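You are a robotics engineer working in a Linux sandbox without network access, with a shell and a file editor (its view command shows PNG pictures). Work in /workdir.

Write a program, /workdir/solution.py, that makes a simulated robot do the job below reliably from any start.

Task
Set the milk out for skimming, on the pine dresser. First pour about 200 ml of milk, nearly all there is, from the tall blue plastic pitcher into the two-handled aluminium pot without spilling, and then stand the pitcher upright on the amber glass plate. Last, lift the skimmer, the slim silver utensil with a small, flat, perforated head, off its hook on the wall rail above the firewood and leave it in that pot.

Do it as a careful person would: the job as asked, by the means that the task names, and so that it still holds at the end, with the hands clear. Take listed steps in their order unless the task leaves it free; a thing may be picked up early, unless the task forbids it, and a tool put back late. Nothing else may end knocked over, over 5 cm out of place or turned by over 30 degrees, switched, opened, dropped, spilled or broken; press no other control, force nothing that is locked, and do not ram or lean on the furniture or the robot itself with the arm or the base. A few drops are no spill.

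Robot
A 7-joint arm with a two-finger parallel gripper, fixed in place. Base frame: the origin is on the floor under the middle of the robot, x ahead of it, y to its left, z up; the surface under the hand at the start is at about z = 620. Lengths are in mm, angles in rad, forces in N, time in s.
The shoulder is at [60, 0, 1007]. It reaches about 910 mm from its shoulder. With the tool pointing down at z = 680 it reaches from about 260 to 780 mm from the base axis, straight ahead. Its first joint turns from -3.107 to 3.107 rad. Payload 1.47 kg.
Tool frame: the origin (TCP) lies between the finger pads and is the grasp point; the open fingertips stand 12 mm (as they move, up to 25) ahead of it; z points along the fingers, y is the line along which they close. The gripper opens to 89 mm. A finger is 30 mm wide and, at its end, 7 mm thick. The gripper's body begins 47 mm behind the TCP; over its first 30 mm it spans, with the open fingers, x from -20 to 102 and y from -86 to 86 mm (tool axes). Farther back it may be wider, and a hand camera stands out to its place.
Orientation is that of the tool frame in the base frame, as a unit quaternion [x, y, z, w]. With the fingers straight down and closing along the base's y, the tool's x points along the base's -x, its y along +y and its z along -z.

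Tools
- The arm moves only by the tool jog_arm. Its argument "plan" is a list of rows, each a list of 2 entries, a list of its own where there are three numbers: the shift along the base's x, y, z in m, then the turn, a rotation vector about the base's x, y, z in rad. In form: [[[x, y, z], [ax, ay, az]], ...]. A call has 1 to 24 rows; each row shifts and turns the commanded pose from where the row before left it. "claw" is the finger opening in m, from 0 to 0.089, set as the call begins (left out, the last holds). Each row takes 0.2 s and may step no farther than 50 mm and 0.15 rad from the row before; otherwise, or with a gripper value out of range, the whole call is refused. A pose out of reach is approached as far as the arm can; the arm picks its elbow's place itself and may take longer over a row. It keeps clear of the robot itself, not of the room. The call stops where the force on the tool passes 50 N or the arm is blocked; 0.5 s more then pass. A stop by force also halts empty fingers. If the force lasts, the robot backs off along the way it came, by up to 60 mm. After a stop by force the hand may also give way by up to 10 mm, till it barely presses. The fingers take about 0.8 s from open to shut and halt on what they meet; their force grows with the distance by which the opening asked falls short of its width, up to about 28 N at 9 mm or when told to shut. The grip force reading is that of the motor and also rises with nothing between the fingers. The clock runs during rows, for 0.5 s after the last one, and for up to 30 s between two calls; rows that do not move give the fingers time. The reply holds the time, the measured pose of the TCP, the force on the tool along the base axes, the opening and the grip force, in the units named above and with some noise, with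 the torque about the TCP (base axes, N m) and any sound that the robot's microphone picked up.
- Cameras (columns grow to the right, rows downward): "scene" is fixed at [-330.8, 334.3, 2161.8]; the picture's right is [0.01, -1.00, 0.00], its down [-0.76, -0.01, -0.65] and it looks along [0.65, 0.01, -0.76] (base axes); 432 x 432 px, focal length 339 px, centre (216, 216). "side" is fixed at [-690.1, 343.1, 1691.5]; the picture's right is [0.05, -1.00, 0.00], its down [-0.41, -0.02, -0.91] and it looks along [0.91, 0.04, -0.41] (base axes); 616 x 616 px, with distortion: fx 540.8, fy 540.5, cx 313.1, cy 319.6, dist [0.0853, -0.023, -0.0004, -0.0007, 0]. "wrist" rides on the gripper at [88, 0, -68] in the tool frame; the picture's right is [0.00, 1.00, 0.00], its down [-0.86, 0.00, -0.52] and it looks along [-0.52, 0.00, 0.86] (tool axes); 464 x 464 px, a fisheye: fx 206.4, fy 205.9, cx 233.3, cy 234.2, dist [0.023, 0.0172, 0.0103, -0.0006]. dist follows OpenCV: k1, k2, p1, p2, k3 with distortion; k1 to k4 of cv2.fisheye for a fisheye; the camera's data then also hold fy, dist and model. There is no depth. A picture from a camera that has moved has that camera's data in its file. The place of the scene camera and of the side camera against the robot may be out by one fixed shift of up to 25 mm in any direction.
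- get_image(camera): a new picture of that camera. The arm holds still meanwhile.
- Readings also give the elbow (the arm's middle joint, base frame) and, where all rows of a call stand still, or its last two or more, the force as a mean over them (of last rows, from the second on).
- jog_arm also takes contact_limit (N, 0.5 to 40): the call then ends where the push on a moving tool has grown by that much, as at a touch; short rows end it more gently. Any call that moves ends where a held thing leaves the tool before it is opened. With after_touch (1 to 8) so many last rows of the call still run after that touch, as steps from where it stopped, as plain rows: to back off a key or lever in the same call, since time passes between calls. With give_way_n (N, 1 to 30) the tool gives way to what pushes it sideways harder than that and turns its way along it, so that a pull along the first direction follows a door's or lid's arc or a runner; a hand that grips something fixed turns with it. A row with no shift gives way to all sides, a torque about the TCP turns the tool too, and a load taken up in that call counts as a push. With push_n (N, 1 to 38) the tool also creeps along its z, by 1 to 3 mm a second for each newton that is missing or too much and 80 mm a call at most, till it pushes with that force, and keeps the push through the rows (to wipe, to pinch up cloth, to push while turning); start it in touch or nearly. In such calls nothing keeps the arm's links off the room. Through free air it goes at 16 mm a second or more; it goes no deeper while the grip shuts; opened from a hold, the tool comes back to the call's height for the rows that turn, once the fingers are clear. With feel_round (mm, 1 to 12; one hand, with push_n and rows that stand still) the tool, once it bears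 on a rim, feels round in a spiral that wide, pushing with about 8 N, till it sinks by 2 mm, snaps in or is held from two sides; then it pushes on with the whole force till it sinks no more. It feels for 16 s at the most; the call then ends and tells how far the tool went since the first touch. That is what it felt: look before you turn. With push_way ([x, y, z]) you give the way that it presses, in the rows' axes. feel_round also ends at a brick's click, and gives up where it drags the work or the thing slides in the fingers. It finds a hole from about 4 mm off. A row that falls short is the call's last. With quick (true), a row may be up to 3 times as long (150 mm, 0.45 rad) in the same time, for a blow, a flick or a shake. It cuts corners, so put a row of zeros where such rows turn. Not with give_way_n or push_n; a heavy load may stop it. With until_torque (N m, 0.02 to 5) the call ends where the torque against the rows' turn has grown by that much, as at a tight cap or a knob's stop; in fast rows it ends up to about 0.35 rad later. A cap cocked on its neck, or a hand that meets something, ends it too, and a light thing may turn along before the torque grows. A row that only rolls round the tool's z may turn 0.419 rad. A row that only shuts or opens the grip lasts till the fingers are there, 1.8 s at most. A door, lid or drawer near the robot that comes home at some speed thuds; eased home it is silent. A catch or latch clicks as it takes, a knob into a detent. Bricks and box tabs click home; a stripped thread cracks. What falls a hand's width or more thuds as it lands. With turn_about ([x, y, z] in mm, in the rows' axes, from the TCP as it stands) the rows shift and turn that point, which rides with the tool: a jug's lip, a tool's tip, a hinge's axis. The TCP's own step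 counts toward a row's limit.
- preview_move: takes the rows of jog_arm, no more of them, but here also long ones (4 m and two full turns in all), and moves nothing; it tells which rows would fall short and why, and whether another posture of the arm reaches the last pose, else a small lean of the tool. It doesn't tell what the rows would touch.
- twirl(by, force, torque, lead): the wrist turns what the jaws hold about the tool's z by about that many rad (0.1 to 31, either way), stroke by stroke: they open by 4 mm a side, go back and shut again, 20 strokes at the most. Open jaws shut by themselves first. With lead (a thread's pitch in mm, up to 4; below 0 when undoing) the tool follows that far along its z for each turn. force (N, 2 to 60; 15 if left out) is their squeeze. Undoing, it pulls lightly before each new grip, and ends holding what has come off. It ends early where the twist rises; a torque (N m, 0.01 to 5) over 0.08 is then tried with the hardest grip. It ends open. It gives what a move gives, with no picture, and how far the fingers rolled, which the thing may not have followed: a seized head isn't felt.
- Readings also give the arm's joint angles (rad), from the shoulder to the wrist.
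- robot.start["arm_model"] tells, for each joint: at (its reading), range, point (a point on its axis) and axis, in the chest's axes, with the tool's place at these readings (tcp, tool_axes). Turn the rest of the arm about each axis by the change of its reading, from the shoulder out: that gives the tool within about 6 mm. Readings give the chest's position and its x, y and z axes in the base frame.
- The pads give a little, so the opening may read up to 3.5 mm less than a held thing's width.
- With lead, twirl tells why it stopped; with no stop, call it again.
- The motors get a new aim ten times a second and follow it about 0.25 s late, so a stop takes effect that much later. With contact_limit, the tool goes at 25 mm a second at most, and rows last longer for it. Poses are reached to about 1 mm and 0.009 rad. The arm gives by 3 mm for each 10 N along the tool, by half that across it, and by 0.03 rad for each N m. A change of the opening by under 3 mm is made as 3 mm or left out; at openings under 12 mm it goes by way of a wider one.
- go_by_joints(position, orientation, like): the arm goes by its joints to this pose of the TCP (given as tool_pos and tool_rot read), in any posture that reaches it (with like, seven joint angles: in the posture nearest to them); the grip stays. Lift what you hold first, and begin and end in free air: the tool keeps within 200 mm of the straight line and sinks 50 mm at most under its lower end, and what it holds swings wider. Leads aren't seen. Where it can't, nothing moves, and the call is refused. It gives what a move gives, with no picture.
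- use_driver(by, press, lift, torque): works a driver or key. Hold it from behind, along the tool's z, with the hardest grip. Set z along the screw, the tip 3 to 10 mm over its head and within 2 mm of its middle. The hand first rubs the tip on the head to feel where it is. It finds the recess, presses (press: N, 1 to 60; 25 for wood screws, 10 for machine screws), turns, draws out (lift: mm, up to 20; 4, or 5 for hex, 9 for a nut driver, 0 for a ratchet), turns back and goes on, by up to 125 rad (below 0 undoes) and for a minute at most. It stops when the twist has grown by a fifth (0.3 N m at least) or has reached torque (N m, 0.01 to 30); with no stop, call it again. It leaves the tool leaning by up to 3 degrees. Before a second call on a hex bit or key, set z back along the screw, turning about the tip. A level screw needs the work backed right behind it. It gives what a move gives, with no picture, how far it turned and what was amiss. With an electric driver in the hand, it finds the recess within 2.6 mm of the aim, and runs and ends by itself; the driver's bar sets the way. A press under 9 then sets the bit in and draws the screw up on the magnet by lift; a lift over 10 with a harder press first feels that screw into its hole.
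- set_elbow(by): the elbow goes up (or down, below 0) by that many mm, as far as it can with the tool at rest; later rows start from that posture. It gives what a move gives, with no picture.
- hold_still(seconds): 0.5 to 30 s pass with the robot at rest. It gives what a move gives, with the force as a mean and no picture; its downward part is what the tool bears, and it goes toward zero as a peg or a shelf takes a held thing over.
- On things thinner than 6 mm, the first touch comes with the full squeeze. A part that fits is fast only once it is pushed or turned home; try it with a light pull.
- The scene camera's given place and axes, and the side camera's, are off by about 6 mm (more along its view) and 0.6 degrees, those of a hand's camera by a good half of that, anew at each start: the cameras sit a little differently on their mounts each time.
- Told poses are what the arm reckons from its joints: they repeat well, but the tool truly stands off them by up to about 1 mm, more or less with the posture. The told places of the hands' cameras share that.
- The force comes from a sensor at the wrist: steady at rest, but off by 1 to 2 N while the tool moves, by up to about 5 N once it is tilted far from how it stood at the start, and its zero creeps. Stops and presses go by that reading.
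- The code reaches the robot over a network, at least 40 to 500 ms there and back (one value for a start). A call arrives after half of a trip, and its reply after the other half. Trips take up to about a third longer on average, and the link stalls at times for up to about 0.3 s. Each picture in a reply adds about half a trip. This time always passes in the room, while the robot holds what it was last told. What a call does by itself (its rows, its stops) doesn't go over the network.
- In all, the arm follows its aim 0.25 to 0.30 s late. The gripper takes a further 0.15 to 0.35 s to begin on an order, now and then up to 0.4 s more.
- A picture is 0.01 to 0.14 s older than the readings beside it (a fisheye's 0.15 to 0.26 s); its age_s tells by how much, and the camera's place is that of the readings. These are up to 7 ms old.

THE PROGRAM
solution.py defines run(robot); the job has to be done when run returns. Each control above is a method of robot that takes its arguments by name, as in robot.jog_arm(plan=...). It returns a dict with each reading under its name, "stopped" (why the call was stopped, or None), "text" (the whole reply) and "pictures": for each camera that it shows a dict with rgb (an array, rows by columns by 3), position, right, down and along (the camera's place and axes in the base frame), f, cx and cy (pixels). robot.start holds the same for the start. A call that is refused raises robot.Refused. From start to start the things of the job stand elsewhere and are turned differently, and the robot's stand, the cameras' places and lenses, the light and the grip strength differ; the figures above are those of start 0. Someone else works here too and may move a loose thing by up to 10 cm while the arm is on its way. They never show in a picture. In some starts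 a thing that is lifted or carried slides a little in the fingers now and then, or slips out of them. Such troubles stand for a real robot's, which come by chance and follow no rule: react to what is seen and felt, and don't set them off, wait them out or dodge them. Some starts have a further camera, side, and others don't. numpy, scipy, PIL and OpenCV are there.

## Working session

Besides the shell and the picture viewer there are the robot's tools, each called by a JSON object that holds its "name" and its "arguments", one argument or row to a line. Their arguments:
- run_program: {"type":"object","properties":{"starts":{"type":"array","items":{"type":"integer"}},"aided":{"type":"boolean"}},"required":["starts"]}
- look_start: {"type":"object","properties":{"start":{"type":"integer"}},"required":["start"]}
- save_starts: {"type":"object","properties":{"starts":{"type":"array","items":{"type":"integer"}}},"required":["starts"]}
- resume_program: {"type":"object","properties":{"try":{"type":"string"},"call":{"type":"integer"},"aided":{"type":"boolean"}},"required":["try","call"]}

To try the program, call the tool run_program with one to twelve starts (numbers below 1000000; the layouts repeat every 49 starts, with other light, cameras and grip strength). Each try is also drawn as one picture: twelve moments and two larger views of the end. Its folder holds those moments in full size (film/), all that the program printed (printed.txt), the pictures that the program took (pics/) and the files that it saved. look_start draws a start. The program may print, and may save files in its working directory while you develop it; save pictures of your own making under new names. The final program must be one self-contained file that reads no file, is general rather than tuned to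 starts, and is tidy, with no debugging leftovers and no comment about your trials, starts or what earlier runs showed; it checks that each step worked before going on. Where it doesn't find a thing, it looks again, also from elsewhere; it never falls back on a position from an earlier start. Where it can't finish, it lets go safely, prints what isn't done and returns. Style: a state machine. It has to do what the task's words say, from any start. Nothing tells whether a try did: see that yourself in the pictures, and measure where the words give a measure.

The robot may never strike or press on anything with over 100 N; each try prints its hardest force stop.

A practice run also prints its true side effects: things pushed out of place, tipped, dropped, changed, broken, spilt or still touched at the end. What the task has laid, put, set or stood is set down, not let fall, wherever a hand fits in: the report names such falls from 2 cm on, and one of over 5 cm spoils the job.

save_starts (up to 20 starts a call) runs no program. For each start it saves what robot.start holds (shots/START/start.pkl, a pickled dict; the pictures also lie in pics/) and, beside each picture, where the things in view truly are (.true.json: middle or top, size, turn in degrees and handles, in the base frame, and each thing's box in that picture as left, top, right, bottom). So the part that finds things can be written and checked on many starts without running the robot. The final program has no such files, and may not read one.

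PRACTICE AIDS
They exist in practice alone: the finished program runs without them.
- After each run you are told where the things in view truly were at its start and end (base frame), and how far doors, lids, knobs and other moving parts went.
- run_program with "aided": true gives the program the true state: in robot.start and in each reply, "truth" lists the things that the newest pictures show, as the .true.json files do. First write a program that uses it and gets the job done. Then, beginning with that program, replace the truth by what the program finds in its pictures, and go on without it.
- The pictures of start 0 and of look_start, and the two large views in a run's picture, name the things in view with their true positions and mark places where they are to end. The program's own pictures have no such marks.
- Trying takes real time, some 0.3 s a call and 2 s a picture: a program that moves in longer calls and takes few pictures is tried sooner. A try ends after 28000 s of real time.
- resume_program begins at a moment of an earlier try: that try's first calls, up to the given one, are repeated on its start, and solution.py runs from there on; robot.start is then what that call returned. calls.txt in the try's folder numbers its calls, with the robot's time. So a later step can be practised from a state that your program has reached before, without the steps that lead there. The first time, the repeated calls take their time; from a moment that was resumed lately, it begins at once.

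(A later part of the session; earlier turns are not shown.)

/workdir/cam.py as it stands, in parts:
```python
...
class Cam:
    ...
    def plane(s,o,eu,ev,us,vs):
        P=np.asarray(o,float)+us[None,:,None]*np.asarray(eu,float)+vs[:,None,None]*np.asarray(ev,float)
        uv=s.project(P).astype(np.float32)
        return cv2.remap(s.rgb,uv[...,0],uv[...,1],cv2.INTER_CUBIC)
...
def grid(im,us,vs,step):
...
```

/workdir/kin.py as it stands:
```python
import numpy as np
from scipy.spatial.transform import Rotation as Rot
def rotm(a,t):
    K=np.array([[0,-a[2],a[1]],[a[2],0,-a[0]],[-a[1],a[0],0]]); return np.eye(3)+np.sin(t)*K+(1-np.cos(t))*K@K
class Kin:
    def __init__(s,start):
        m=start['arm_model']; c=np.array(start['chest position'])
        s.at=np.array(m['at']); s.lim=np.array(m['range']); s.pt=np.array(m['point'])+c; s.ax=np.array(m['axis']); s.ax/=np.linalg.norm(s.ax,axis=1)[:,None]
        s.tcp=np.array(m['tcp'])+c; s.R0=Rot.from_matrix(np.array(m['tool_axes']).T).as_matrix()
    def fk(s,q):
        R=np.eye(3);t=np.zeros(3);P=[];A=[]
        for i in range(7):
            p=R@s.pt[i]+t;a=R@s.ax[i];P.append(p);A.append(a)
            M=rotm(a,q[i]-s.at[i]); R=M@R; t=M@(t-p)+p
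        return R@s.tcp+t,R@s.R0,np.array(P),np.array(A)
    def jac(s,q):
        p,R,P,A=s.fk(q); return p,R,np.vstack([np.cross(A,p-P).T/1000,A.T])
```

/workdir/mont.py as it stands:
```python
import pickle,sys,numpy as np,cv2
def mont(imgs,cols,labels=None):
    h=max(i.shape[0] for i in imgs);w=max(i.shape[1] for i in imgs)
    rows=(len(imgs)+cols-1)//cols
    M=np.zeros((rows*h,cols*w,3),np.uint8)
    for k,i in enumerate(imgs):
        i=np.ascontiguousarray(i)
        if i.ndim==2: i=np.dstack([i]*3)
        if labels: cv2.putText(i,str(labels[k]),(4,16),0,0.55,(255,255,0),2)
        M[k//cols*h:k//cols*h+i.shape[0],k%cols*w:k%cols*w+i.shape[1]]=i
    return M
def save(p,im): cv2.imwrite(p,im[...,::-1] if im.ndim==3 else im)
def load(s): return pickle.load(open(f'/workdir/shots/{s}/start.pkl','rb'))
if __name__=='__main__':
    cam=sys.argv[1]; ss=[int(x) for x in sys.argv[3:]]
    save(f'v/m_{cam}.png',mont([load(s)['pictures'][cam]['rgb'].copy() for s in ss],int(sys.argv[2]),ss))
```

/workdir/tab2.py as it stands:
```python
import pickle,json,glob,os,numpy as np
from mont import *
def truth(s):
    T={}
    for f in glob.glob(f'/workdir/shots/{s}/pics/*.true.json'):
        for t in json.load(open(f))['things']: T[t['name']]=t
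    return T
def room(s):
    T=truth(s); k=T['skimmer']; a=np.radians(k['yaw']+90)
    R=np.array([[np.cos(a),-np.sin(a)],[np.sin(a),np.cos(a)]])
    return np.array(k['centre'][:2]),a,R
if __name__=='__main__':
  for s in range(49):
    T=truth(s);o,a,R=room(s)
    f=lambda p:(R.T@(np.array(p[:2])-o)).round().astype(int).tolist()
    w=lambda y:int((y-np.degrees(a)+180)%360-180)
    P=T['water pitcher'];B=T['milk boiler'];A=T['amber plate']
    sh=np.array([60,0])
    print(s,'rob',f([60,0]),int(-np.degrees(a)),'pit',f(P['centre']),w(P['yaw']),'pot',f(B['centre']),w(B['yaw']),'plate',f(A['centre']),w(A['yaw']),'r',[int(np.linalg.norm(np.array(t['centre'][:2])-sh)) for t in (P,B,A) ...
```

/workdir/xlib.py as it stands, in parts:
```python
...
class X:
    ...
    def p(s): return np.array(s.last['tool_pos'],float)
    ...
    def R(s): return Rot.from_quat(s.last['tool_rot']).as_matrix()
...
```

View /workdir/v/a.png

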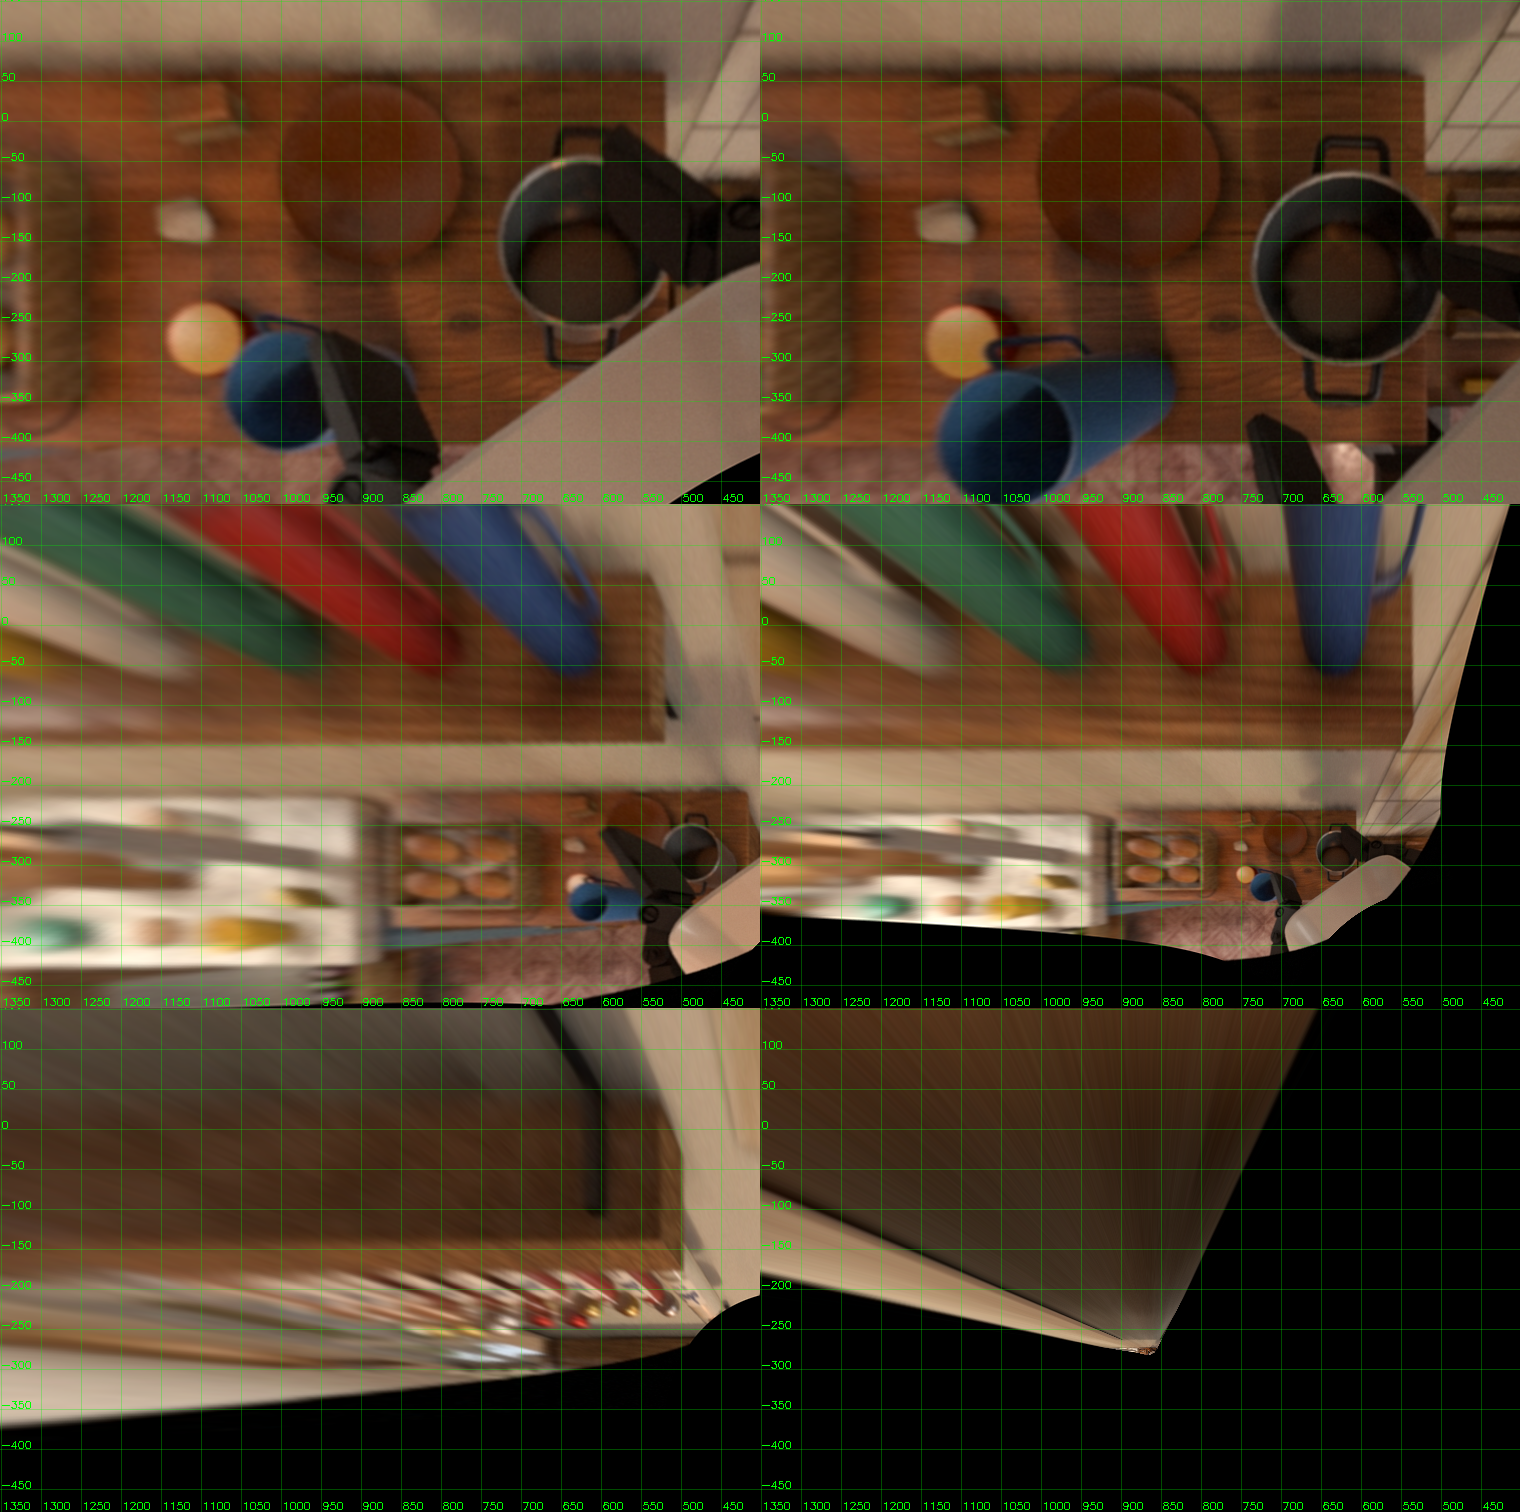

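```bash
cd /workdir
python3 - <<'E'
import sys; sys.path.insert(0,'/workdir')
from cam import *; from mont import *; from kin import *
ims=[]
for s,ax in ((5,0),(11,0),(15,0),(53,0),(13,1),(47,1)):
    d=load(s); c=Cam(d['pictures']['side']); p=np.array(d['tool_pos']); R=Rot.from_quat(d['tool_rot']).as_matrix()
    v=p-c.o; v[2]=0; v/=np.linalg.norm(v); e=np.cross(v,[0,0,1]); print(s,e@R)
    us=np.arange(-170,170,.7); vs=np.arange(360,-60,-.7)
    ims.append(grid(c.plane(p,e,[0,0,1],us,vs),us,vs,50))
save('v/a.png',mont(ims,3))
E
```

```text
5 [0.99331142 0.11544901 0.00198662]
11 [ 0.99215426 -0.12499963 -0.0022395 ]
15 [ 9.95139295e-01 -9.84771291e-02  1.96954455e-04]
53 [0.99891494 0.04657198 0.        ]
13 [7.47766237e-01 6.63962069e-01 1.61961100e-04]
47 [0.74859575 0.6630267  0.        ]
```

View /workdir/v/a.png

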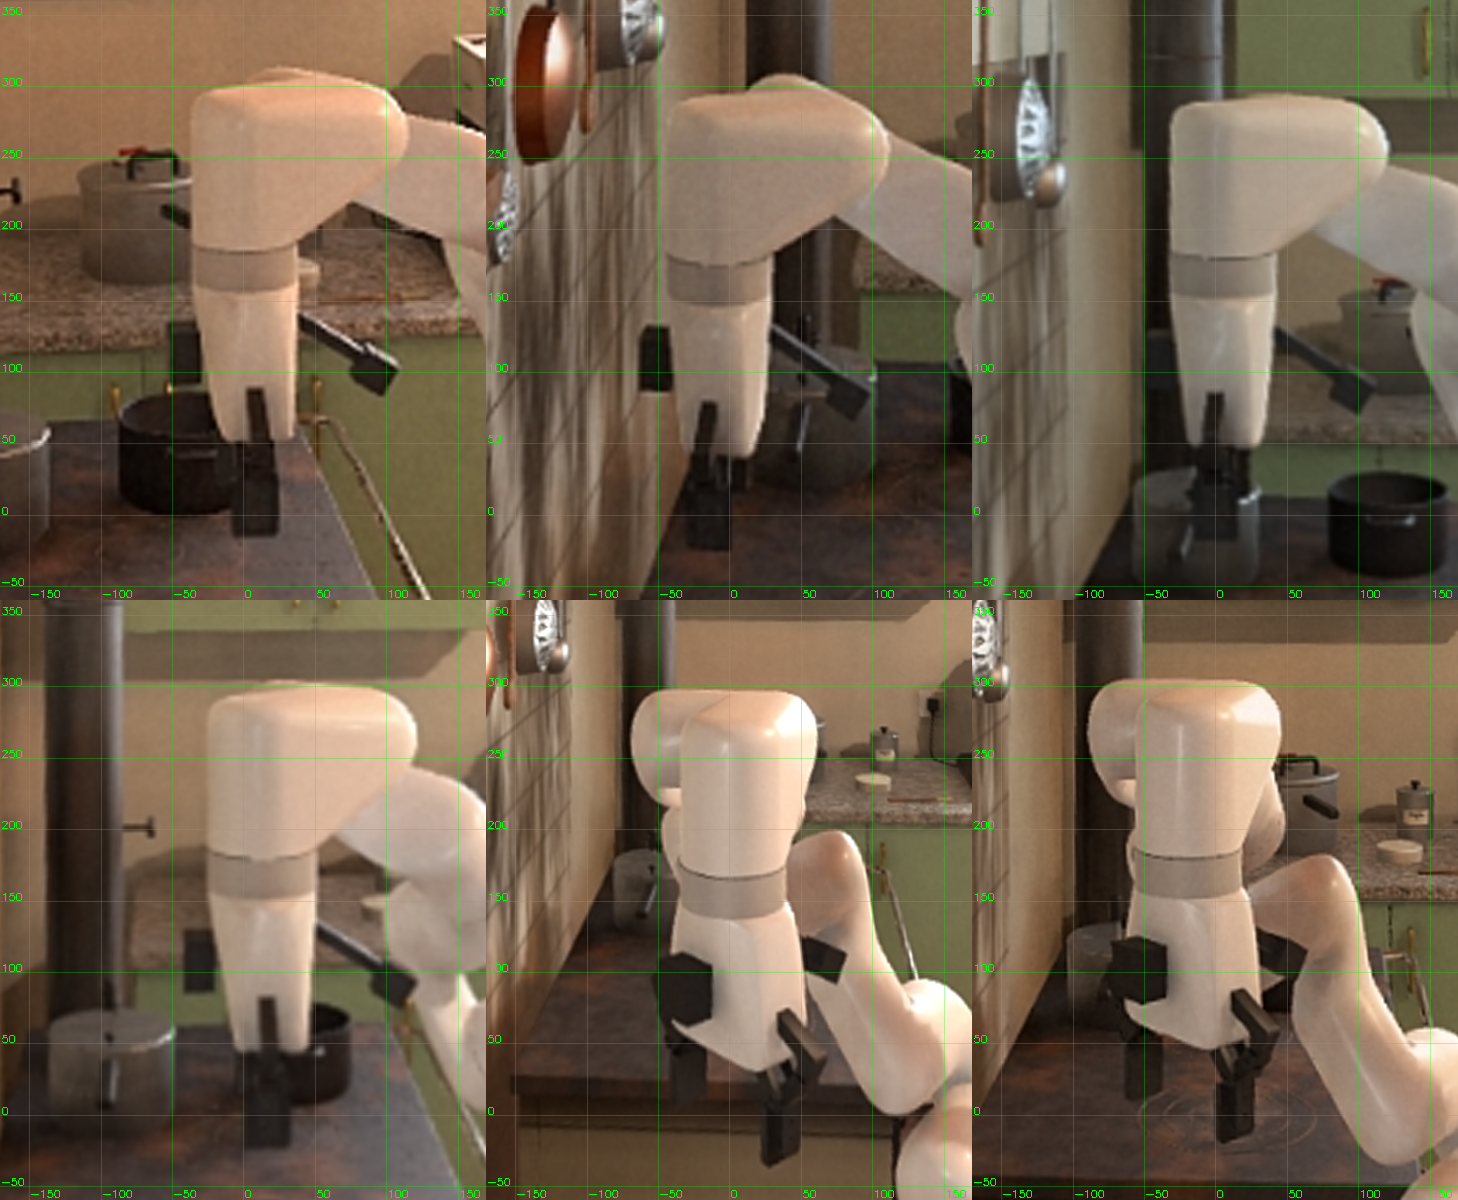

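```bash
cd /workdir
mkdir -p src; cat > src/10_geometry.py <<'E'
import math

import cv2
import numpy as np
from scipy.optimize import least_squares
from scipy.spatial.transform import Rotation

UP = np.array([0.0, 0.0, 1.0])

# The things of the job (mm).
TOP = 865.0
PITCHER_R, PITCHER_H, PITCHER_BORE, PITCHER_DEPTH = 50.0, 140.0, 47.5, 136.0
HANDLE_OUT, HANDLE_TOP, HANDLE_BOTTOM = 84.0, 118.0, 38.0
POT_R, POT_H, POT_HANDLE_R = 75.0, 130.0, 118.0
PLATE_R, PLATE_H = 105.0, 25.0
SKIMMER_TIP, SKIMMER_HEAD_R, SKIMMER_BAR_TOP, SKIMMER_RING = 1277.0, 45.0, 1600.0, 1615.0

# The furniture as boxes (low corner, high corner) in the room's frame: x runs toward the wall,
# y along it to the left, and the origin lies on the floor under the dresser's right front corner.
DRESSER = ((0, 0, 0), (465, 1500, TOP))
WALL = ((474, -3000, 0), (900, 3000, 3000))
SHELVES = ((274, 15, 1172), (474, 1500, 2200))
UTENSILS = ((370, -1300, 1250), (474, -220, 1700))
STOVE = ((-250, -2000, 0), (474, -600, 900))
FIREWOOD = ((0, -600, 0), (474, 0, 760))
RAIL_X = 402.0


def unit(v):
    v = np.asarray(v, float)
    return v / np.linalg.norm(v, axis=-1, keepdims=True)


def heading(angle):
    """The level unit vector of this azimuth."""
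    angle = np.asarray(angle, float)
    return np.stack([np.cos(angle), np.sin(angle), np.zeros_like(angle)], -1)


def azimuth(v):
    return math.atan2(v[1], v[0])


def wrap(angle):
    return (angle + np.pi) % (2 * np.pi) - np.pi


def rad(degrees):
    return np.radians(degrees)


class Pose:
    """A rigid transform; a @ b composes, a(points) maps points."""

    def __init__(self, p=(0, 0, 0), R=np.eye(3)):
        self.p, self.R = np.array(p, float), np.array(R, float)

    def __matmul__(self, other):
        return Pose(self.p + self.R @ other.p, self.R @ other.R)

    def __call__(self, points):
        return np.asarray(points, float) @ self.R.T + self.p

    def inv(self):
        return Pose(-self.R.T @ self.p, self.R.T)

    def shifted(self, by):
        return Pose(self.p + by, self.R)

    def turn_to(self, other):
        return Rotation.from_matrix(other.R @ self.R.T).as_rotvec()


def yawed(p, yaw, pitch=0.0):
    """The pose at p that is turned by yaw about the vertical and then tips its z toward its x."""
    c, s, cp, sp = math.cos(yaw), math.sin(yaw), math.cos(pitch), math.sin(pitch)
    return Pose(p, [[c * cp, -s, c * sp], [s * cp, c, s * sp], [-sp, 0, cp]])


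def pointing(p, yaw, lean):
    """The tool at p, leaning from straight down toward the azimuth yaw, its camera on top."""
    return yawed(p, yaw + np.pi, lean - np.pi) @ yawed((0, 0, 0), np.pi) @ yawed((0, 0, 0), np.pi)


def densify(poses, step=40.0, turn=0.12):
    """Positions and orientations in small steps along straight lines through these poses."""
    ps, Rs = [poses[0].p[None]], [poses[0].R[None]]
    for a, b in zip(poses, poses[1:]):
        w = a.turn_to(b)
        n = max(1, math.ceil(max(np.linalg.norm(b.p - a.p) / step, np.linalg.norm(w) / turn)))
        t = np.arange(1, n + 1)[:, None] / n
        ps.append(a.p + t * (b.p - a.p))
        Rs.append(Rotation.from_rotvec(t * w).as_matrix() @ a.R)
    return np.concatenate(ps), np.concatenate(Rs)
E
python3 - <<'E'
exec(open('/workdir/src/10_geometry.py').read())
np.set_printoptions(precision=2,suppress=True)
print(yawed((0,0,0),0+np.pi,rad(60)-np.pi).R)
E
```

```text
[[ 0.5  -0.    0.87]
 [-0.   -1.   -0.  ]
 [ 0.87  0.   -0.5 ]]
```

```bash
cd /workdir; sed -i 's/ @ yawed((0, 0, 0), np.pi) @ yawed((0, 0, 0), np.pi)//' src/10_geometry.py
cat > src/20_planner.py <<'E'


# ---------------------------------------------------------------- the arm's model and its paths

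HAND_BALLS = np.array([
    (0, 0, 5, 22), (0, 32, -38, 22), (0, -32, -38, 22), (0, 24, -75, 33), (0, -24, -75, 33),
    (0, 14, -115, 40), (0, -14, -115, 40), (-40, 0, -110, 30), (88, 0, -85, 27), (58, 0, -115, 18),
    (0, 0, -160, 42), (0, 0, -205, 44), (0, 0, -255, 50)], float)
OPEN_FINGER_BALLS = np.array([(0, 50, 0, 18), (0, -50, 0, 18), (0, 68, -42, 22), (0, -68, -42, 22)], float)


def box_distance(points, box):
    low, high = np.array(box, float)
    out = np.abs(points - (low + high) / 2) - (high - low) / 2
    return np.linalg.norm(np.maximum(out, 0), axis=-1) + np.minimum(out.max(-1), 0)


def drum_distance(points, drum):
    """Distance from an upright cylinder (centre, radius, low z, high z)."""
    centre, radius, low, high = drum
    side = np.linalg.norm(points[..., :2] - centre[:2], axis=-1) - radius
    level = np.abs(points[..., 2] - (low + high) / 2) - (high - low) / 2
    return np.hypot(np.maximum(side, 0), np.maximum(level, 0)) + np.minimum(np.maximum(side, level), 0)


class ArmModel:
    """Kinematics of the arm, for many postures at once."""

    def __init__(self, start):
        model, chest = start["arm_model"], np.array(start["chest position"], float)
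        self.at, self.limits = np.array(model["at"]), np.array(model["range"])
        self.points, self.axes = np.array(model["point"]) + chest, unit(model["axis"])
        self.tcp = np.array(model["tcp"]) + chest
        self.tool = Rotation.from_matrix(np.array(model["tool_axes"]).T).as_matrix()
        self.shoulder = self.points[0]
        self.cross = np.array([np.cross(a, np.eye(3)).T for a in self.axes])

    def forward(self, q):
        """The tool's positions and orientations, and the joints' points and axes."""
        R, shift = np.tile(np.eye(3), (len(q), 1, 1)), np.zeros((len(q), 3))
        points, axes = np.empty((len(q), 7, 3)), np.empty((len(q), 7, 3))
        for i, K in enumerate(self.cross):
            points[:, i], axes[:, i] = R @ self.points[i] + shift, R @ self.axes[i]
            angle = (q[:, i] - self.at[i])[:, None, None]
            R = R @ (np.eye(3) + np.sin(angle) * K + (1 - np.cos(angle)) * (K @ K))
            shift = points[:, i] - R @ self.points[i]
        return R @ self.tcp + shift, R @ self.tool, points, axes

    def step_toward(self, q, p_aim, R_aim):
        """One least-motion step of the joints toward these poses, and how far off they were."""
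        p, R, points, axes = self.forward(q)
        J = np.concatenate([np.cross(axes, p[:, None] - points) / 1000, axes], 2)
        turn = Rotation.from_matrix(R_aim @ R.transpose(0, 2, 1)).as_rotvec()
        error = np.concatenate([(p_aim - p) / 1000, turn], 1)
        gain = np.linalg.solve(J.transpose(0, 2, 1) @ J + 2e-5 * np.eye(6), error[..., None])
        dq = (J @ gain)[..., 0]
        dq /= np.maximum(1, np.abs(dq).max(1, keepdims=True) / 0.5)
        return q + dq, np.linalg.norm(error[:, :3], axis=1) * 1000

    def balls(self, q, extra):
        """Spheres that cover the arm beyond the shoulder, and spheres that ride with the tool."""
        p, R, points, axes = self.forward(q)
        elbow, wrist = points[:, 3], points[:, 5]
        links = [(elbow, 75), ((elbow + points[:, 1]) / 2, 70), (wrist, 48),
                 (wrist + 50 * axes[:, 5], 45), (wrist - 50 * axes[:, 5], 45),
                 (wrist - 90 * axes[:, 4], 58), (wrist - 180 * axes[:, 4], 56), (wrist - 270 * axes[:, 4], 60)]
        riding = p[:, None] + extra[:, :3] @ R.transpose(0, 2, 1)
        centres = np.concatenate([np.stack([c for c, _ in links], 1), riding], 1)
        return centres, np.concatenate([[r for _, r in links], extra[:, 3]])


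class Planner:
    """Follows candidate paths with the arm's model and rates their clearance and ease."""

    def __init__(self, model, room):
        self.model, self.room = model, room
        self.furniture = (DRESSER, WALL, SHELVES, UTENSILS, STOVE, FIREWOOD)

    def clearance(self, centres, drums, boxes=None):
        local = self.room.inv()(centres)
        gaps = [box_distance(local, b) for b in boxes or self.furniture]
        return np.min(gaps + [drum_distance(centres, d) for d in drums], 0)

    def rate(self, q0, paths, drums=(), boxes=None, balls=HAND_BALLS):
        """For each path (a list of poses): its cost, its least clearance and its last posture."""
        dense = [densify(path, 30.0, 0.1) for path in paths]
        steps = np.array([len(p) for p, _ in dense])
        q = np.array(np.broadcast_to(q0, (len(paths), 7)), float)
        gap, slack = np.full(len(q), np.inf), np.full(len(q), np.inf)
        speed, miss, travel = np.zeros((3, len(q)))
        for k in range(1, steps.max()):
            on = np.flatnonzero(steps > k)
            p_aim, R_aim = (np.array([dense[i][part][k] for i in on]) for part in (0, 1))
            new = q[on]
            for _ in range(3):
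                new, off = self.model.step_toward(new, p_aim, R_aim)
            moved = np.abs(new - q[on]).max(1)
            q[on] = new
            centres, radii = self.model.balls(new, balls)
            gap[on] = np.minimum(gap[on], (self.clearance(centres, drums, boxes) - radii).min(1))
            to_limit = np.minimum(new - self.model.limits[:, 0], self.model.limits[:, 1] - new)
            slack[on] = np.minimum(slack[on], to_limit.min(1))
            speed[on], miss[on] = np.maximum(speed[on], moved), np.maximum(miss[on], off)
            travel[on] += moved
        cost = (0.1 * travel + (np.maximum(0, 45 - gap) / 15) ** 2 + (np.maximum(0, 0.45 - slack) / 0.15) ** 2
                + (np.maximum(0, speed - 0.18) / 0.08) ** 2)
        cost[(gap < 4) | (slack < 0.03) | (miss > 3)] += 1000
        self.details = np.c_[gap, slack, speed, miss, travel]
        return cost, gap, q
E
cat > plan_test.py <<'E'
import sys,time,glob
for f in sorted(glob.glob('src/[12]*.py')): exec(open(f).read())
import tab2
from mont import load
np.set_printoptions(precision=2,suppress=True,linewidth=170)
def setup(s):
    d=load(s);T=tab2.truth(s);o,a,_=tab2.room(s)
    room=yawed((*o,0),a)@Pose((-402,520,0))
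    m=ArmModel(d); P=T['water pitcher']; h=rad(P['yaw'])
    pit=np.array([*P['centre'][:2],TOP])-19.5*heading(h)
    pot=np.array([*T['milk boiler']['centre'][:2],TOP]); plate=np.array([*T['amber plate']['centre'][:2],TOP])
    here=Pose(d['tool_pos'],Rotation.from_quat(d['tool_rot']).as_matrix())
    return d,room,a,m,pit,h,pot,plate,here,np.array(d['joint angles'])
def both_ways(a,b):
    w=a.turn_to(b); n=np.linalg.norm(w)
    out=[[a,b]]
    if n>1.2:
        w2=w-2*np.pi*w/n
        out.append([a]+[Pose(a.p+(b.p-a.p)*t,Rotation.from_rotvec(w2*t).as_matrix()@a.R) for t in (1/3,2/3)]+[b])
    return out
def spin(p0,y0,p1,y1):
    n=max(1,int(np.ceil(abs(y1-y0)/1.0)))
    return [yawed(p0+(p1-p0)*t,y0+(y1-y0)*t) for t in np.linspace(0,1,n+1)]
def lip_pose(pot,beta,tilt):
    off=np.interp(tilt,rad(np.array([0,30,45,60,90,110])),[-140,-105,-75,-32,-22,-15])
    z=np.interp(tilt,rad(np.array([0,60,75,90,110])),[1052,1052,1040,1022,1018])
    return yawed(pot*[1,1,0]+off*heading(beta)+z*UP,beta,tilt)@Pose((-PITCHER_R,0,-PITCHER_H))
if __name__=='__main__':
  for s in [int(x) for x in sys.argv[1:]] or range(49):
    t0=time.time()
    d,room,a,m,pit,h,pot,plate,here,q=setup(s); pl=Planner(m,room)
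    drums=[(pot,POT_R,TOP,TOP+POT_H),(pot,POT_HANDLE_R,955,990),(plate,PLATE_R+5,TOP,TOP+PLATE_H)]
    view=pointing(room((40,250,1180)),a+rad(20),rad(40))
    c,g,Q=pl.rate(q,both_ways(here,view),drums); i=c.argmin(); q=Q[i]; print(s,'view',c[i].round(1),pl.details[i],q,end='\n')
    cands=[];paths=[]
    for rel in (-120,-90,-60,60,90,120):
        lipyaw=h+rad(rel)
        for side in (1,-1):
            grip=yawed((-PITCHER_R+1,0,PITCHER_H-20),side*np.pi/2,np.pi)
            G=yawed(pit,lipyaw)@grip
            for way,ap in enumerate(both_ways(view,G.shifted(90*UP))):
                for b in range(-180,-29,15):
                    beta=a+rad(b); dy=wrap(beta-lipyaw)
                    for dy in ([dy] if abs(dy)<2 else [dy,dy-np.sign(dy)*2*np.pi]):
                        L0=lip_pose(pot,beta,0)
                        carry=spin(pit+47*UP,lipyaw,L0.p,lipyaw+dy)+[lip_pose(pot,beta,rad(t)) for t in (15,30,45,60,75,90,100)]
                        paths.append(ap+[G]+[P@grip for P in carry]); cands.append((rel,side,way,b,int(np.degrees(dy))))
    c,g,Q=pl.rate(q,paths,drums); 
    for i in np.argsort(c)[:1]: print('    pour',cands[i],c[i].round(1),pl.details[i],Q[i],(c<6).sum(),len(c),round(time.time()-t0,1))
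E
python3 plan_test.py 2>&1 | cut -c1-150 | head -100
```

```text
0 view 0.3 [184.6    0.47   0.13   0.01   2.54] [ 0.25 -1.27  0.77  2.14  0.94  1.32 -0.18]
    pour (-60, 1, 0, -75, -26) 1018.4 [-2.77  0.03  0.11  0.01  4.78] [-1.45 -0.61  1.86  2.    1.84  2.48  2.52] 0 273 1.3
1 view 0.3 [169.84   0.72   0.16   0.01   3.31] [ 0.37 -0.35  0.72  1.94 -0.29  0.97  0.88]
    pour (-60, -1, 0, -75, -4) 1028.6 [  5.18   0.37   0.54 117.81   9.86] [ 0.2   0.09  0.02  2.2   1.67  1.72 -0.71] 0 303 1.6
2 view 0.3 [189.19   0.78   0.15   0.     3.17] [ 0.61 -0.37  0.38  2.03 -0.34  0.91  0.79]
    pour (-120, -1, 0, -75, -136) 1029.4 [-25.24   0.53   0.39  12.35   7.82] [ 0.12  0.4  -0.11  1.79  1.61  1.9  -0.6 ] 0 276 1.3
3 view 0.3 [178.39   0.51   0.14   0.     3.26] [-0.05 -0.57  0.98  1.94  0.09  0.94  0.61]
    pour (120, -1, 1, -105, -221) 1052.3 [-35.18   0.09   0.5  104.43  19.  ] [ 0.19 -0.02  0.23  2.3   2.18  1.21 -0.89] 0 276 1.4
4 view 0.3 [182.95   0.75   0.14   0.     3.17] [ 0.46 -0.51  0.56  2.09 -0.2   0.94  0.76]
    pour (60, -1, 0, -75, -50) 1026.2 [-31.24   1.12   0.16   0.03   3.8 ] [-0.31  0.3   0.3   1.95  1.47  1.85 -0.64] 0 319 1.6
5 view 0.4 [164.34   0.53   0.2    0.07   3.62] [ 0.18 -0.05  0.98  1.7  -0.53  1.02  1.  ]
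    pour (-60, -1, 0, -60, -132) 1006.2 [44.16  0.5   0.37 12.59  8.17] [-0.11  0.29  0.49  1.99  1.51  1.72 -0.65] 0 333 1.7
6 view 0.3 [177.79   0.7    0.16   0.01   3.32] [ 0.36 -0.35  0.73  1.94 -0.28  0.97  0.87]
    pour (-90, 1, 0, -75, 176) 14.4 [15.41  0.08  0.34  0.64  6.8 ] [-0.99  1.98  1.84  2.25 -0.46  0.7  -2.64] 0 273 1.4
7 view 0.3 [170.42   0.72   0.16   0.01   3.31] [ 0.37 -0.35  0.72  1.94 -0.29  0.97  0.88]
    pour (60, -1, 0, -60, -134) 0.7 [42.27  1.03  0.12  0.02  6.81] [ 0.41  0.15 -0.3   2.13  1.47  2.02 -0.7 ] 13 273 1.3
8 view 0.3 [166.09   0.78   0.12   0.     2.87] [ 0.29 -0.73  0.58  2.21  0.06  0.93  0.5 ]
    pour (120, -1, 0, -75, -75) 1026.3 [-31.24   0.97   0.13   0.01   4.25] [-0.24  0.3   0.11  1.94  1.44  1.97 -0.65] 0 300 1.3
9 view 0.3 [171.09   0.77   0.14   0.     3.16] [ 0.49 -0.49  0.54  2.09 -0.22  0.94  0.78]
    pour (90, -1, 0, -60, -54) 0.4 [53.39  0.93  0.15  0.03  4.24] [ 0.41  0.07 -0.46  2.23  1.33  2.13 -0.75] 15 330 1.7
10 view 0.3 [165.2    0.77   0.12   0.     2.87] [ 0.29 -0.73  0.58  2.21  0.06  0.93  0.5 ]
    pour (-120, -1, 0, -75, -63) 0.4 [43.15  0.78  0.12  0.01  4.24] [ 0.29 -0.07 -0.36  2.37  1.45  1.92 -0.73] 17 360 1.9
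11 view 0.3 [113.79   0.55   0.14   0.     3.35] [ 0.64 -0.61  0.35  2.21 -0.24  0.95  0.73]
    pour (-120, -1, 0, -60, -148) 1014.5 [-10.7    0.65   0.11   0.01   7.53] [ 0.6   0.48 -0.85  1.86  1.52  2.46 -0.71] 0 273 1.3
12 view 0.3 [178.31   0.47   0.13   0.01   2.54] [ 0.25 -1.27  0.77  2.14  0.94  1.32 -0.18]
    pour (-120, 1, 0, -75, -31) 9.8 [21.73  0.06  0.11  0.01  4.77] [-1.38 -0.55  1.79  2.09  1.75  2.47  2.46] 0 300 1.5
13 view 0.3 [189.67   0.74   0.11   0.     3.46] [ 0.59 -0.36 -0.16  2.02 -0.66  1.07  1.06]
    pour (60, -1, 0, -90, -145) 1046.5 [-35.18   0.32   0.5   53.54  11.18] [-0.67  0.19  0.05  2.07  1.8   1.55 -0.71] 0 276 1.3
14 view 0.3 [61.03  0.57  0.13  0.    3.24] [ 0.5  -0.65  0.45  2.21 -0.13  0.94  0.64]
    pour (60, -1, 0, -75, -45) 1026.2 [-31.24   0.98   0.1    0.01   3.25] [-0.06  0.3  -0.13  1.93  1.46  2.06 -0.65] 0 330 1.7
15 view 0.3 [180.57   0.7    0.16   0.01   3.32] [ 0.36 -0.36  0.73  1.94 -0.28  0.97  0.87]
    pour (-60, -1, 0, -60, -106) 1018.7 [-18.84   0.85   0.18   0.22   6.01] [-0.04  0.37  0.17  1.84  1.42  1.96 -0.61] 0 330 1.8
16 view 0.3 [165.02   0.77   0.12   0.     2.87] [ 0.29 -0.73  0.58  2.21  0.06  0.93  0.5 ]
    pour (-60, -1, 0, -60, -9) 0.3 [53.39  0.9   0.13  0.01  2.98] [ 0.19  0.04 -0.36  2.25  1.23  2.21 -0.78] 29 267 1.3
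17 view 0.3 [174.2    0.5    0.13   0.01   2.52] [ 0.28 -1.24  0.77  2.15  0.91  1.28 -0.15]
    pour (120, -1, 0, -60, -81) 2.1 [27.75  0.79  0.22  0.32  4.8 ] [-0.01  0.33  0.71  1.99  1.15  2.06 -0.65] 4 319 1.6
18 view 0.3 [168.17   0.73   0.13   0.     3.02] [ 0.43 -0.67  0.5   2.21 -0.07  0.93  0.6 ]
    pour (60, -1, 0, -75, -91) 1.2 [32.66  0.82  0.1   0.01  4.8 ] [ 0.47 -0.03 -0.55  2.34  1.46  1.93 -0.73] 13 333 1.8
19 view 0.3 [179.09   0.69   0.16   0.01   3.33] [ 0.35 -0.36  0.74  1.94 -0.28  0.96  0.87]
    pour (90, 1, 0, -75, 163) 1011.5 [3.17 0.19 0.15 0.03 6.04] [-0.97  1.87  1.82  2.2  -0.31  0.66 -2.75] 0 273 1.3
20 view 0.3 [175.3    0.73   0.11   0.     3.47] [ 0.59 -0.36 -0.16  2.02 -0.66  1.07  1.06]
    pour (120, 1, 1, -90, -63) 11.8 [24.74  0.03  0.27  1.78  8.24] [ 1.25 -1.8  -1.39  2.42 -0.4   0.3  -2.7 ] 0 273 1.4
21 view 0.3 [167.78   0.79   0.14   0.     3.16] [ 0.52 -0.49  0.52  2.09 -0.24  0.95  0.79]
    pour (-90, -1, 0, -60, -26) 0.4 [53.39  0.83  0.15  0.03  3.62] [ 0.41 -0.02 -0.39  2.33  1.35  2.05 -0.74] 23 300 1.5
22 view 0.3 [174.65   0.82   0.12   0.     3.48] [ 0.86  0.1  -0.27  1.54 -0.61  1.18  1.17]
    pour (-90, -1, 0, -90, 86) 1018.0 [46.93  0.4   0.5  96.63 18.9 ] [ 0.04 -0.3  -0.31  2.58  2.    1.26 -0.86] 0 330 1.6
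23 view 0.3 [60.44  0.56  0.13  0.    3.24] [ 0.49 -0.65  0.45  2.21 -0.12  0.94  0.64]
    pour (120, -1, 0, -60, 49) 2.8 [21.8   0.85  0.1   0.01  3.57] [ 0.01  0.23 -0.2   2.01  1.27  2.25 -0.73] 17 333 1.7
24 view 0.4 [166.43   0.54   0.12   0.     3.57] [ 0.21 -0.36  0.14  2.03 -0.51  1.    0.96]
    pour (90, -1, 0, -75, -50) 1009.5 [-0.01  0.96  0.19  0.06  4.5 ] [-0.37  0.16 -0.24  2.12  1.68  1.76 -0.69] 0 300 1.6
25 view 0.3 [159.79   0.8    0.13   0.     3.01] [ 0.51 -0.65  0.44  2.21 -0.14  0.94  0.65]
    pour (60, -1, 0, -75, -108) 0.6 [47.    0.78  0.11  0.01  5.92] [ 0.69 -0.08 -0.53  2.38  1.6   1.74 -0.73] 14 306 1.6
26 view 0.3 [180.82   0.75   0.11   0.     3.46] [ 0.59 -0.36 -0.16  2.02 -0.66  1.07  1.06]
    pour (-90, 1, 1, -90, -63) 6.8 [29.69  0.12  0.16  0.07  7.69] [ 1.14 -1.74 -1.37  2.46 -0.15  0.34 -2.87] 0 300 1.4
27 view 0.3 [168.35   0.46   0.13   0.01   2.54] [ 0.23 -1.29  0.76  2.14  0.96  1.33 -0.19]
    pour (90, -1, 0, -75, 14) 0.9 [32.83  0.79  0.09  0.01  2.11] [-0.06 -0.02  0.69  2.32  1.43  2.   -0.73] 14 276 1.3
28 view 0.3 [164.52   0.76   0.11   0.     3.45] [ 0.6  -0.36 -0.17  2.02 -0.66  1.08  1.07]
    pour (60, -1, 0, -75, -140) 1.1 [35.57  0.85  0.13  0.02  7.34] [ 1.15 -0.96 -1.42  2.31  1.06  0.9  -0.56] 4 276 1.3
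29 view 0.3 [183.12   0.76   0.14   0.     3.17] [ 0.48 -0.5   0.55  2.09 -0.21  0.94  0.77]
    pour (-120, -1, 0, -90, -57) 1034.8 [-35.18   0.51   0.37  11.53   5.2 ] [-0.3   0.16  0.38  2.12  1.7   1.59 -0.71] 0 330 1.5
30 view 0.3 [115.53   0.54   0.14   0.     3.35] [ 0.64 -0.62  0.36  2.21 -0.24  0.95  0.73]
    pour (120, -1, 0, -75, 0) 2.8 [21.48  0.87  0.16  0.02  3.42] [ 0.18  0.01 -0.29  2.29  1.46  1.96 -0.72] 18 303 1.1
31 view 0.3 [176.58   0.73   0.11   0.     3.47] [ 0.59 -0.36 -0.16  2.02 -0.66  1.07  1.06]
    pour (-120, -1, 0, -60, -119) 0.7 [41.31  0.85  0.13  0.01  6.76] [ 1.14 -1.18 -1.5   2.16  0.62  1.2  -0.24] 12 276 1.2
32 view 0.3 [165.     0.76   0.12   0.     2.87] [ 0.28 -0.73  0.58  2.22  0.07  0.93  0.49]
    pour (60, 1, 0, -75, 225) 4.2 [39.72  0.17  0.16  0.02  6.6 ] [-1.35  1.89  1.81  2.35 -0.17  0.87 -2.78] 6 276 1.5
33 view 0.3 [165.12   0.77   0.13   0.     3.01] [ 0.47 -0.66  0.47  2.21 -0.11  0.94  0.63]
    pour (-90, -1, 0, -60, -27) 0.4 [53.39  0.9   0.16  0.03  3.62] [ 0.3   0.04 -0.35  2.25  1.32  2.12 -0.75] 16 300 1.7
34 view 0.4 [160.53   0.55   0.11   0.     3.56] [ 0.22 -0.36  0.13  2.03 -0.51  1.    0.97]
    pour (-120, -1, 0, -75, -107) 0.6 [53.39  0.78  0.14  0.04  6.33] [ 0.35 -0.11 -0.88  2.38  1.64  1.64 -0.74] 9 306 1.5
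35 view 0.3 [173.22   0.46   0.13   0.01   2.54] [ 0.23 -1.28  0.76  2.14  0.96  1.33 -0.18]
    pour (-120, 1, 0, -60, -122) 0.8 [43.83  0.37  0.15  0.01  4.87] [-1.53 -0.52  1.94  1.98  1.47  2.62  2.33] 28 276 1.5
36 view 0.3 [167.35   0.73   0.11   0.     3.4 ] [ 0.46 -0.51 -0.1   2.15 -0.62  1.06  0.99]
    pour (-60, -1, 0, -75, -31) 0.7 [53.39  0.74  0.23  0.08  3.61] [ 0.7  -0.69 -1.36  2.42  1.12  1.33 -0.59] 19 273 1.4
37 view 0.3 [177.34   0.71   0.11   0.     3.5 ] [ 0.58 -0.36 -0.15  2.02 -0.65  1.07  1.06]
    pour (120, -1, 0, -75, -57) 1022.3 [-25.24   1.02   0.13   0.01   4.15] [-0.23  0.37 -0.67  1.93  1.68  2.09 -0.63] 0 270 1.2
38 view 0.3 [165.05   0.71   0.16   0.01   3.32] [ 0.37 -0.35  0.72  1.94 -0.29  0.97  0.88]
    pour (-120, -1, 0, -75, -139) 1.1 [35.7   0.84  0.14  0.02  7.3 ] [ 0.47 -0.01 -0.21  2.32  1.7   1.68 -0.73] 8 276 1.3
39 view 0.3 [174.9    0.7    0.11   0.     3.43] [ 0.46 -0.51 -0.09  2.15 -0.61  1.06  0.98]
    pour (60, -1, 0, -90, -131) 1029.2 [-35.18   0.96   0.15   0.05   6.45] [ 0.03  0.29 -0.99  2.1   1.8   1.96 -0.66] 0 303 1.3
40 view 0.3 [164.11   0.75   0.12   0.     2.88] [ 0.27 -0.74  0.59  2.21  0.08  0.93  0.49]
    pour (-90, 1, 0, -90, 147) 9.1 [9.   0.2  0.16 0.03 6.05] [-1.43  1.79  1.78  2.44 -0.14  0.58 -2.85] 0 273 1.4
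41 view 0.3 [169.57   0.72   0.16   0.01   3.31] [ 0.37 -0.35  0.72  1.94 -0.29  0.97  0.88]
    pour (-60, -1, 0, -60, -104) 1.6 [53.39  0.65  0.26  2.05  6.43] [ 0.27  0.1  -0.15  2.19  1.45  1.99 -0.71] 6 330 1.5
42 view 0.3 [115.24   0.55   0.14   0.     3.35] [ 0.64 -0.62  0.36  2.21 -0.24  0.95  0.73]
    pour (60, -1, 0, -60, -49) 0.4 [53.39  0.87  0.13  0.01  3.87] [ 0.85  0.04 -0.97  2.27  1.28  2.18 -0.77] 30 360 1.8
43 view 0.3 [113.11   0.55   0.14   0.     3.35] [ 0.65 -0.61  0.35  2.21 -0.24  0.96  0.73]
    pour (60, -1, 0, -60, -56) 0.4 [50.55  0.91  0.11  0.    4.08] [ 0.72  0.11 -0.81  2.21  1.33  2.2  -0.76] 24 333 1.6
44 view 0.3 [163.92   0.74   0.12   0.     2.88] [ 0.27 -0.74  0.59  2.21  0.08  0.93  0.48]
    pour (-90, -1, 0, -60, -31) 0.8 [34.67  0.85  0.1   0.01  3.  ] [ 0.07  0.19 -0.27  2.06  1.25  2.26 -0.75] 23 300 1.5
45 view 0.3 [165.98   0.77   0.12   0.     2.87] [ 0.29 -0.73  0.58  2.22  0.06  0.93  0.5 ]
    pour (120, -1, 0, -90, -64) 1029.0 [-35.18   0.99   0.16   0.03   4.38] [-0.53  0.15  0.47  2.14  1.61  1.69 -0.7 ] 0 273 1.3
46 view 0.3 [184.7    0.73   0.11   0.     3.47] [ 0.59 -0.36 -0.16  2.02 -0.66  1.07  1.06]
    pour (-120, -1, 0, -75, -91) 1022.5 [-25.24   1.02   0.13   0.02   5.49] [-0.06  0.34 -0.73  1.97  1.75  2.   -0.63] 0 333 1.6
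47 view 0.3 [179.27   0.71   0.11   0.     3.49] [ 0.58 -0.36 -0.15  2.02 -0.65  1.07  1.06]
    pour (-120, 1, 1, -90, -64) 6.9 [27.57  0.12  0.15  0.05  7.37] [ 1.15 -1.9  -1.38  2.43 -0.51  0.42 -2.61] 0 330 1.7
48 view 0.3 [174.36   0.49   0.13   0.01   2.53] [ 0.27 -1.25  0.77  2.15  0.92  1.3  -0.16]
    pour (120, -1, 0, -60, -15) 4.7 [13.41  0.84  0.15  0.03  2.82] [-0.11  0.44  0.9   1.94  1.12  1.93 -0.59] 10 273 1.4
```

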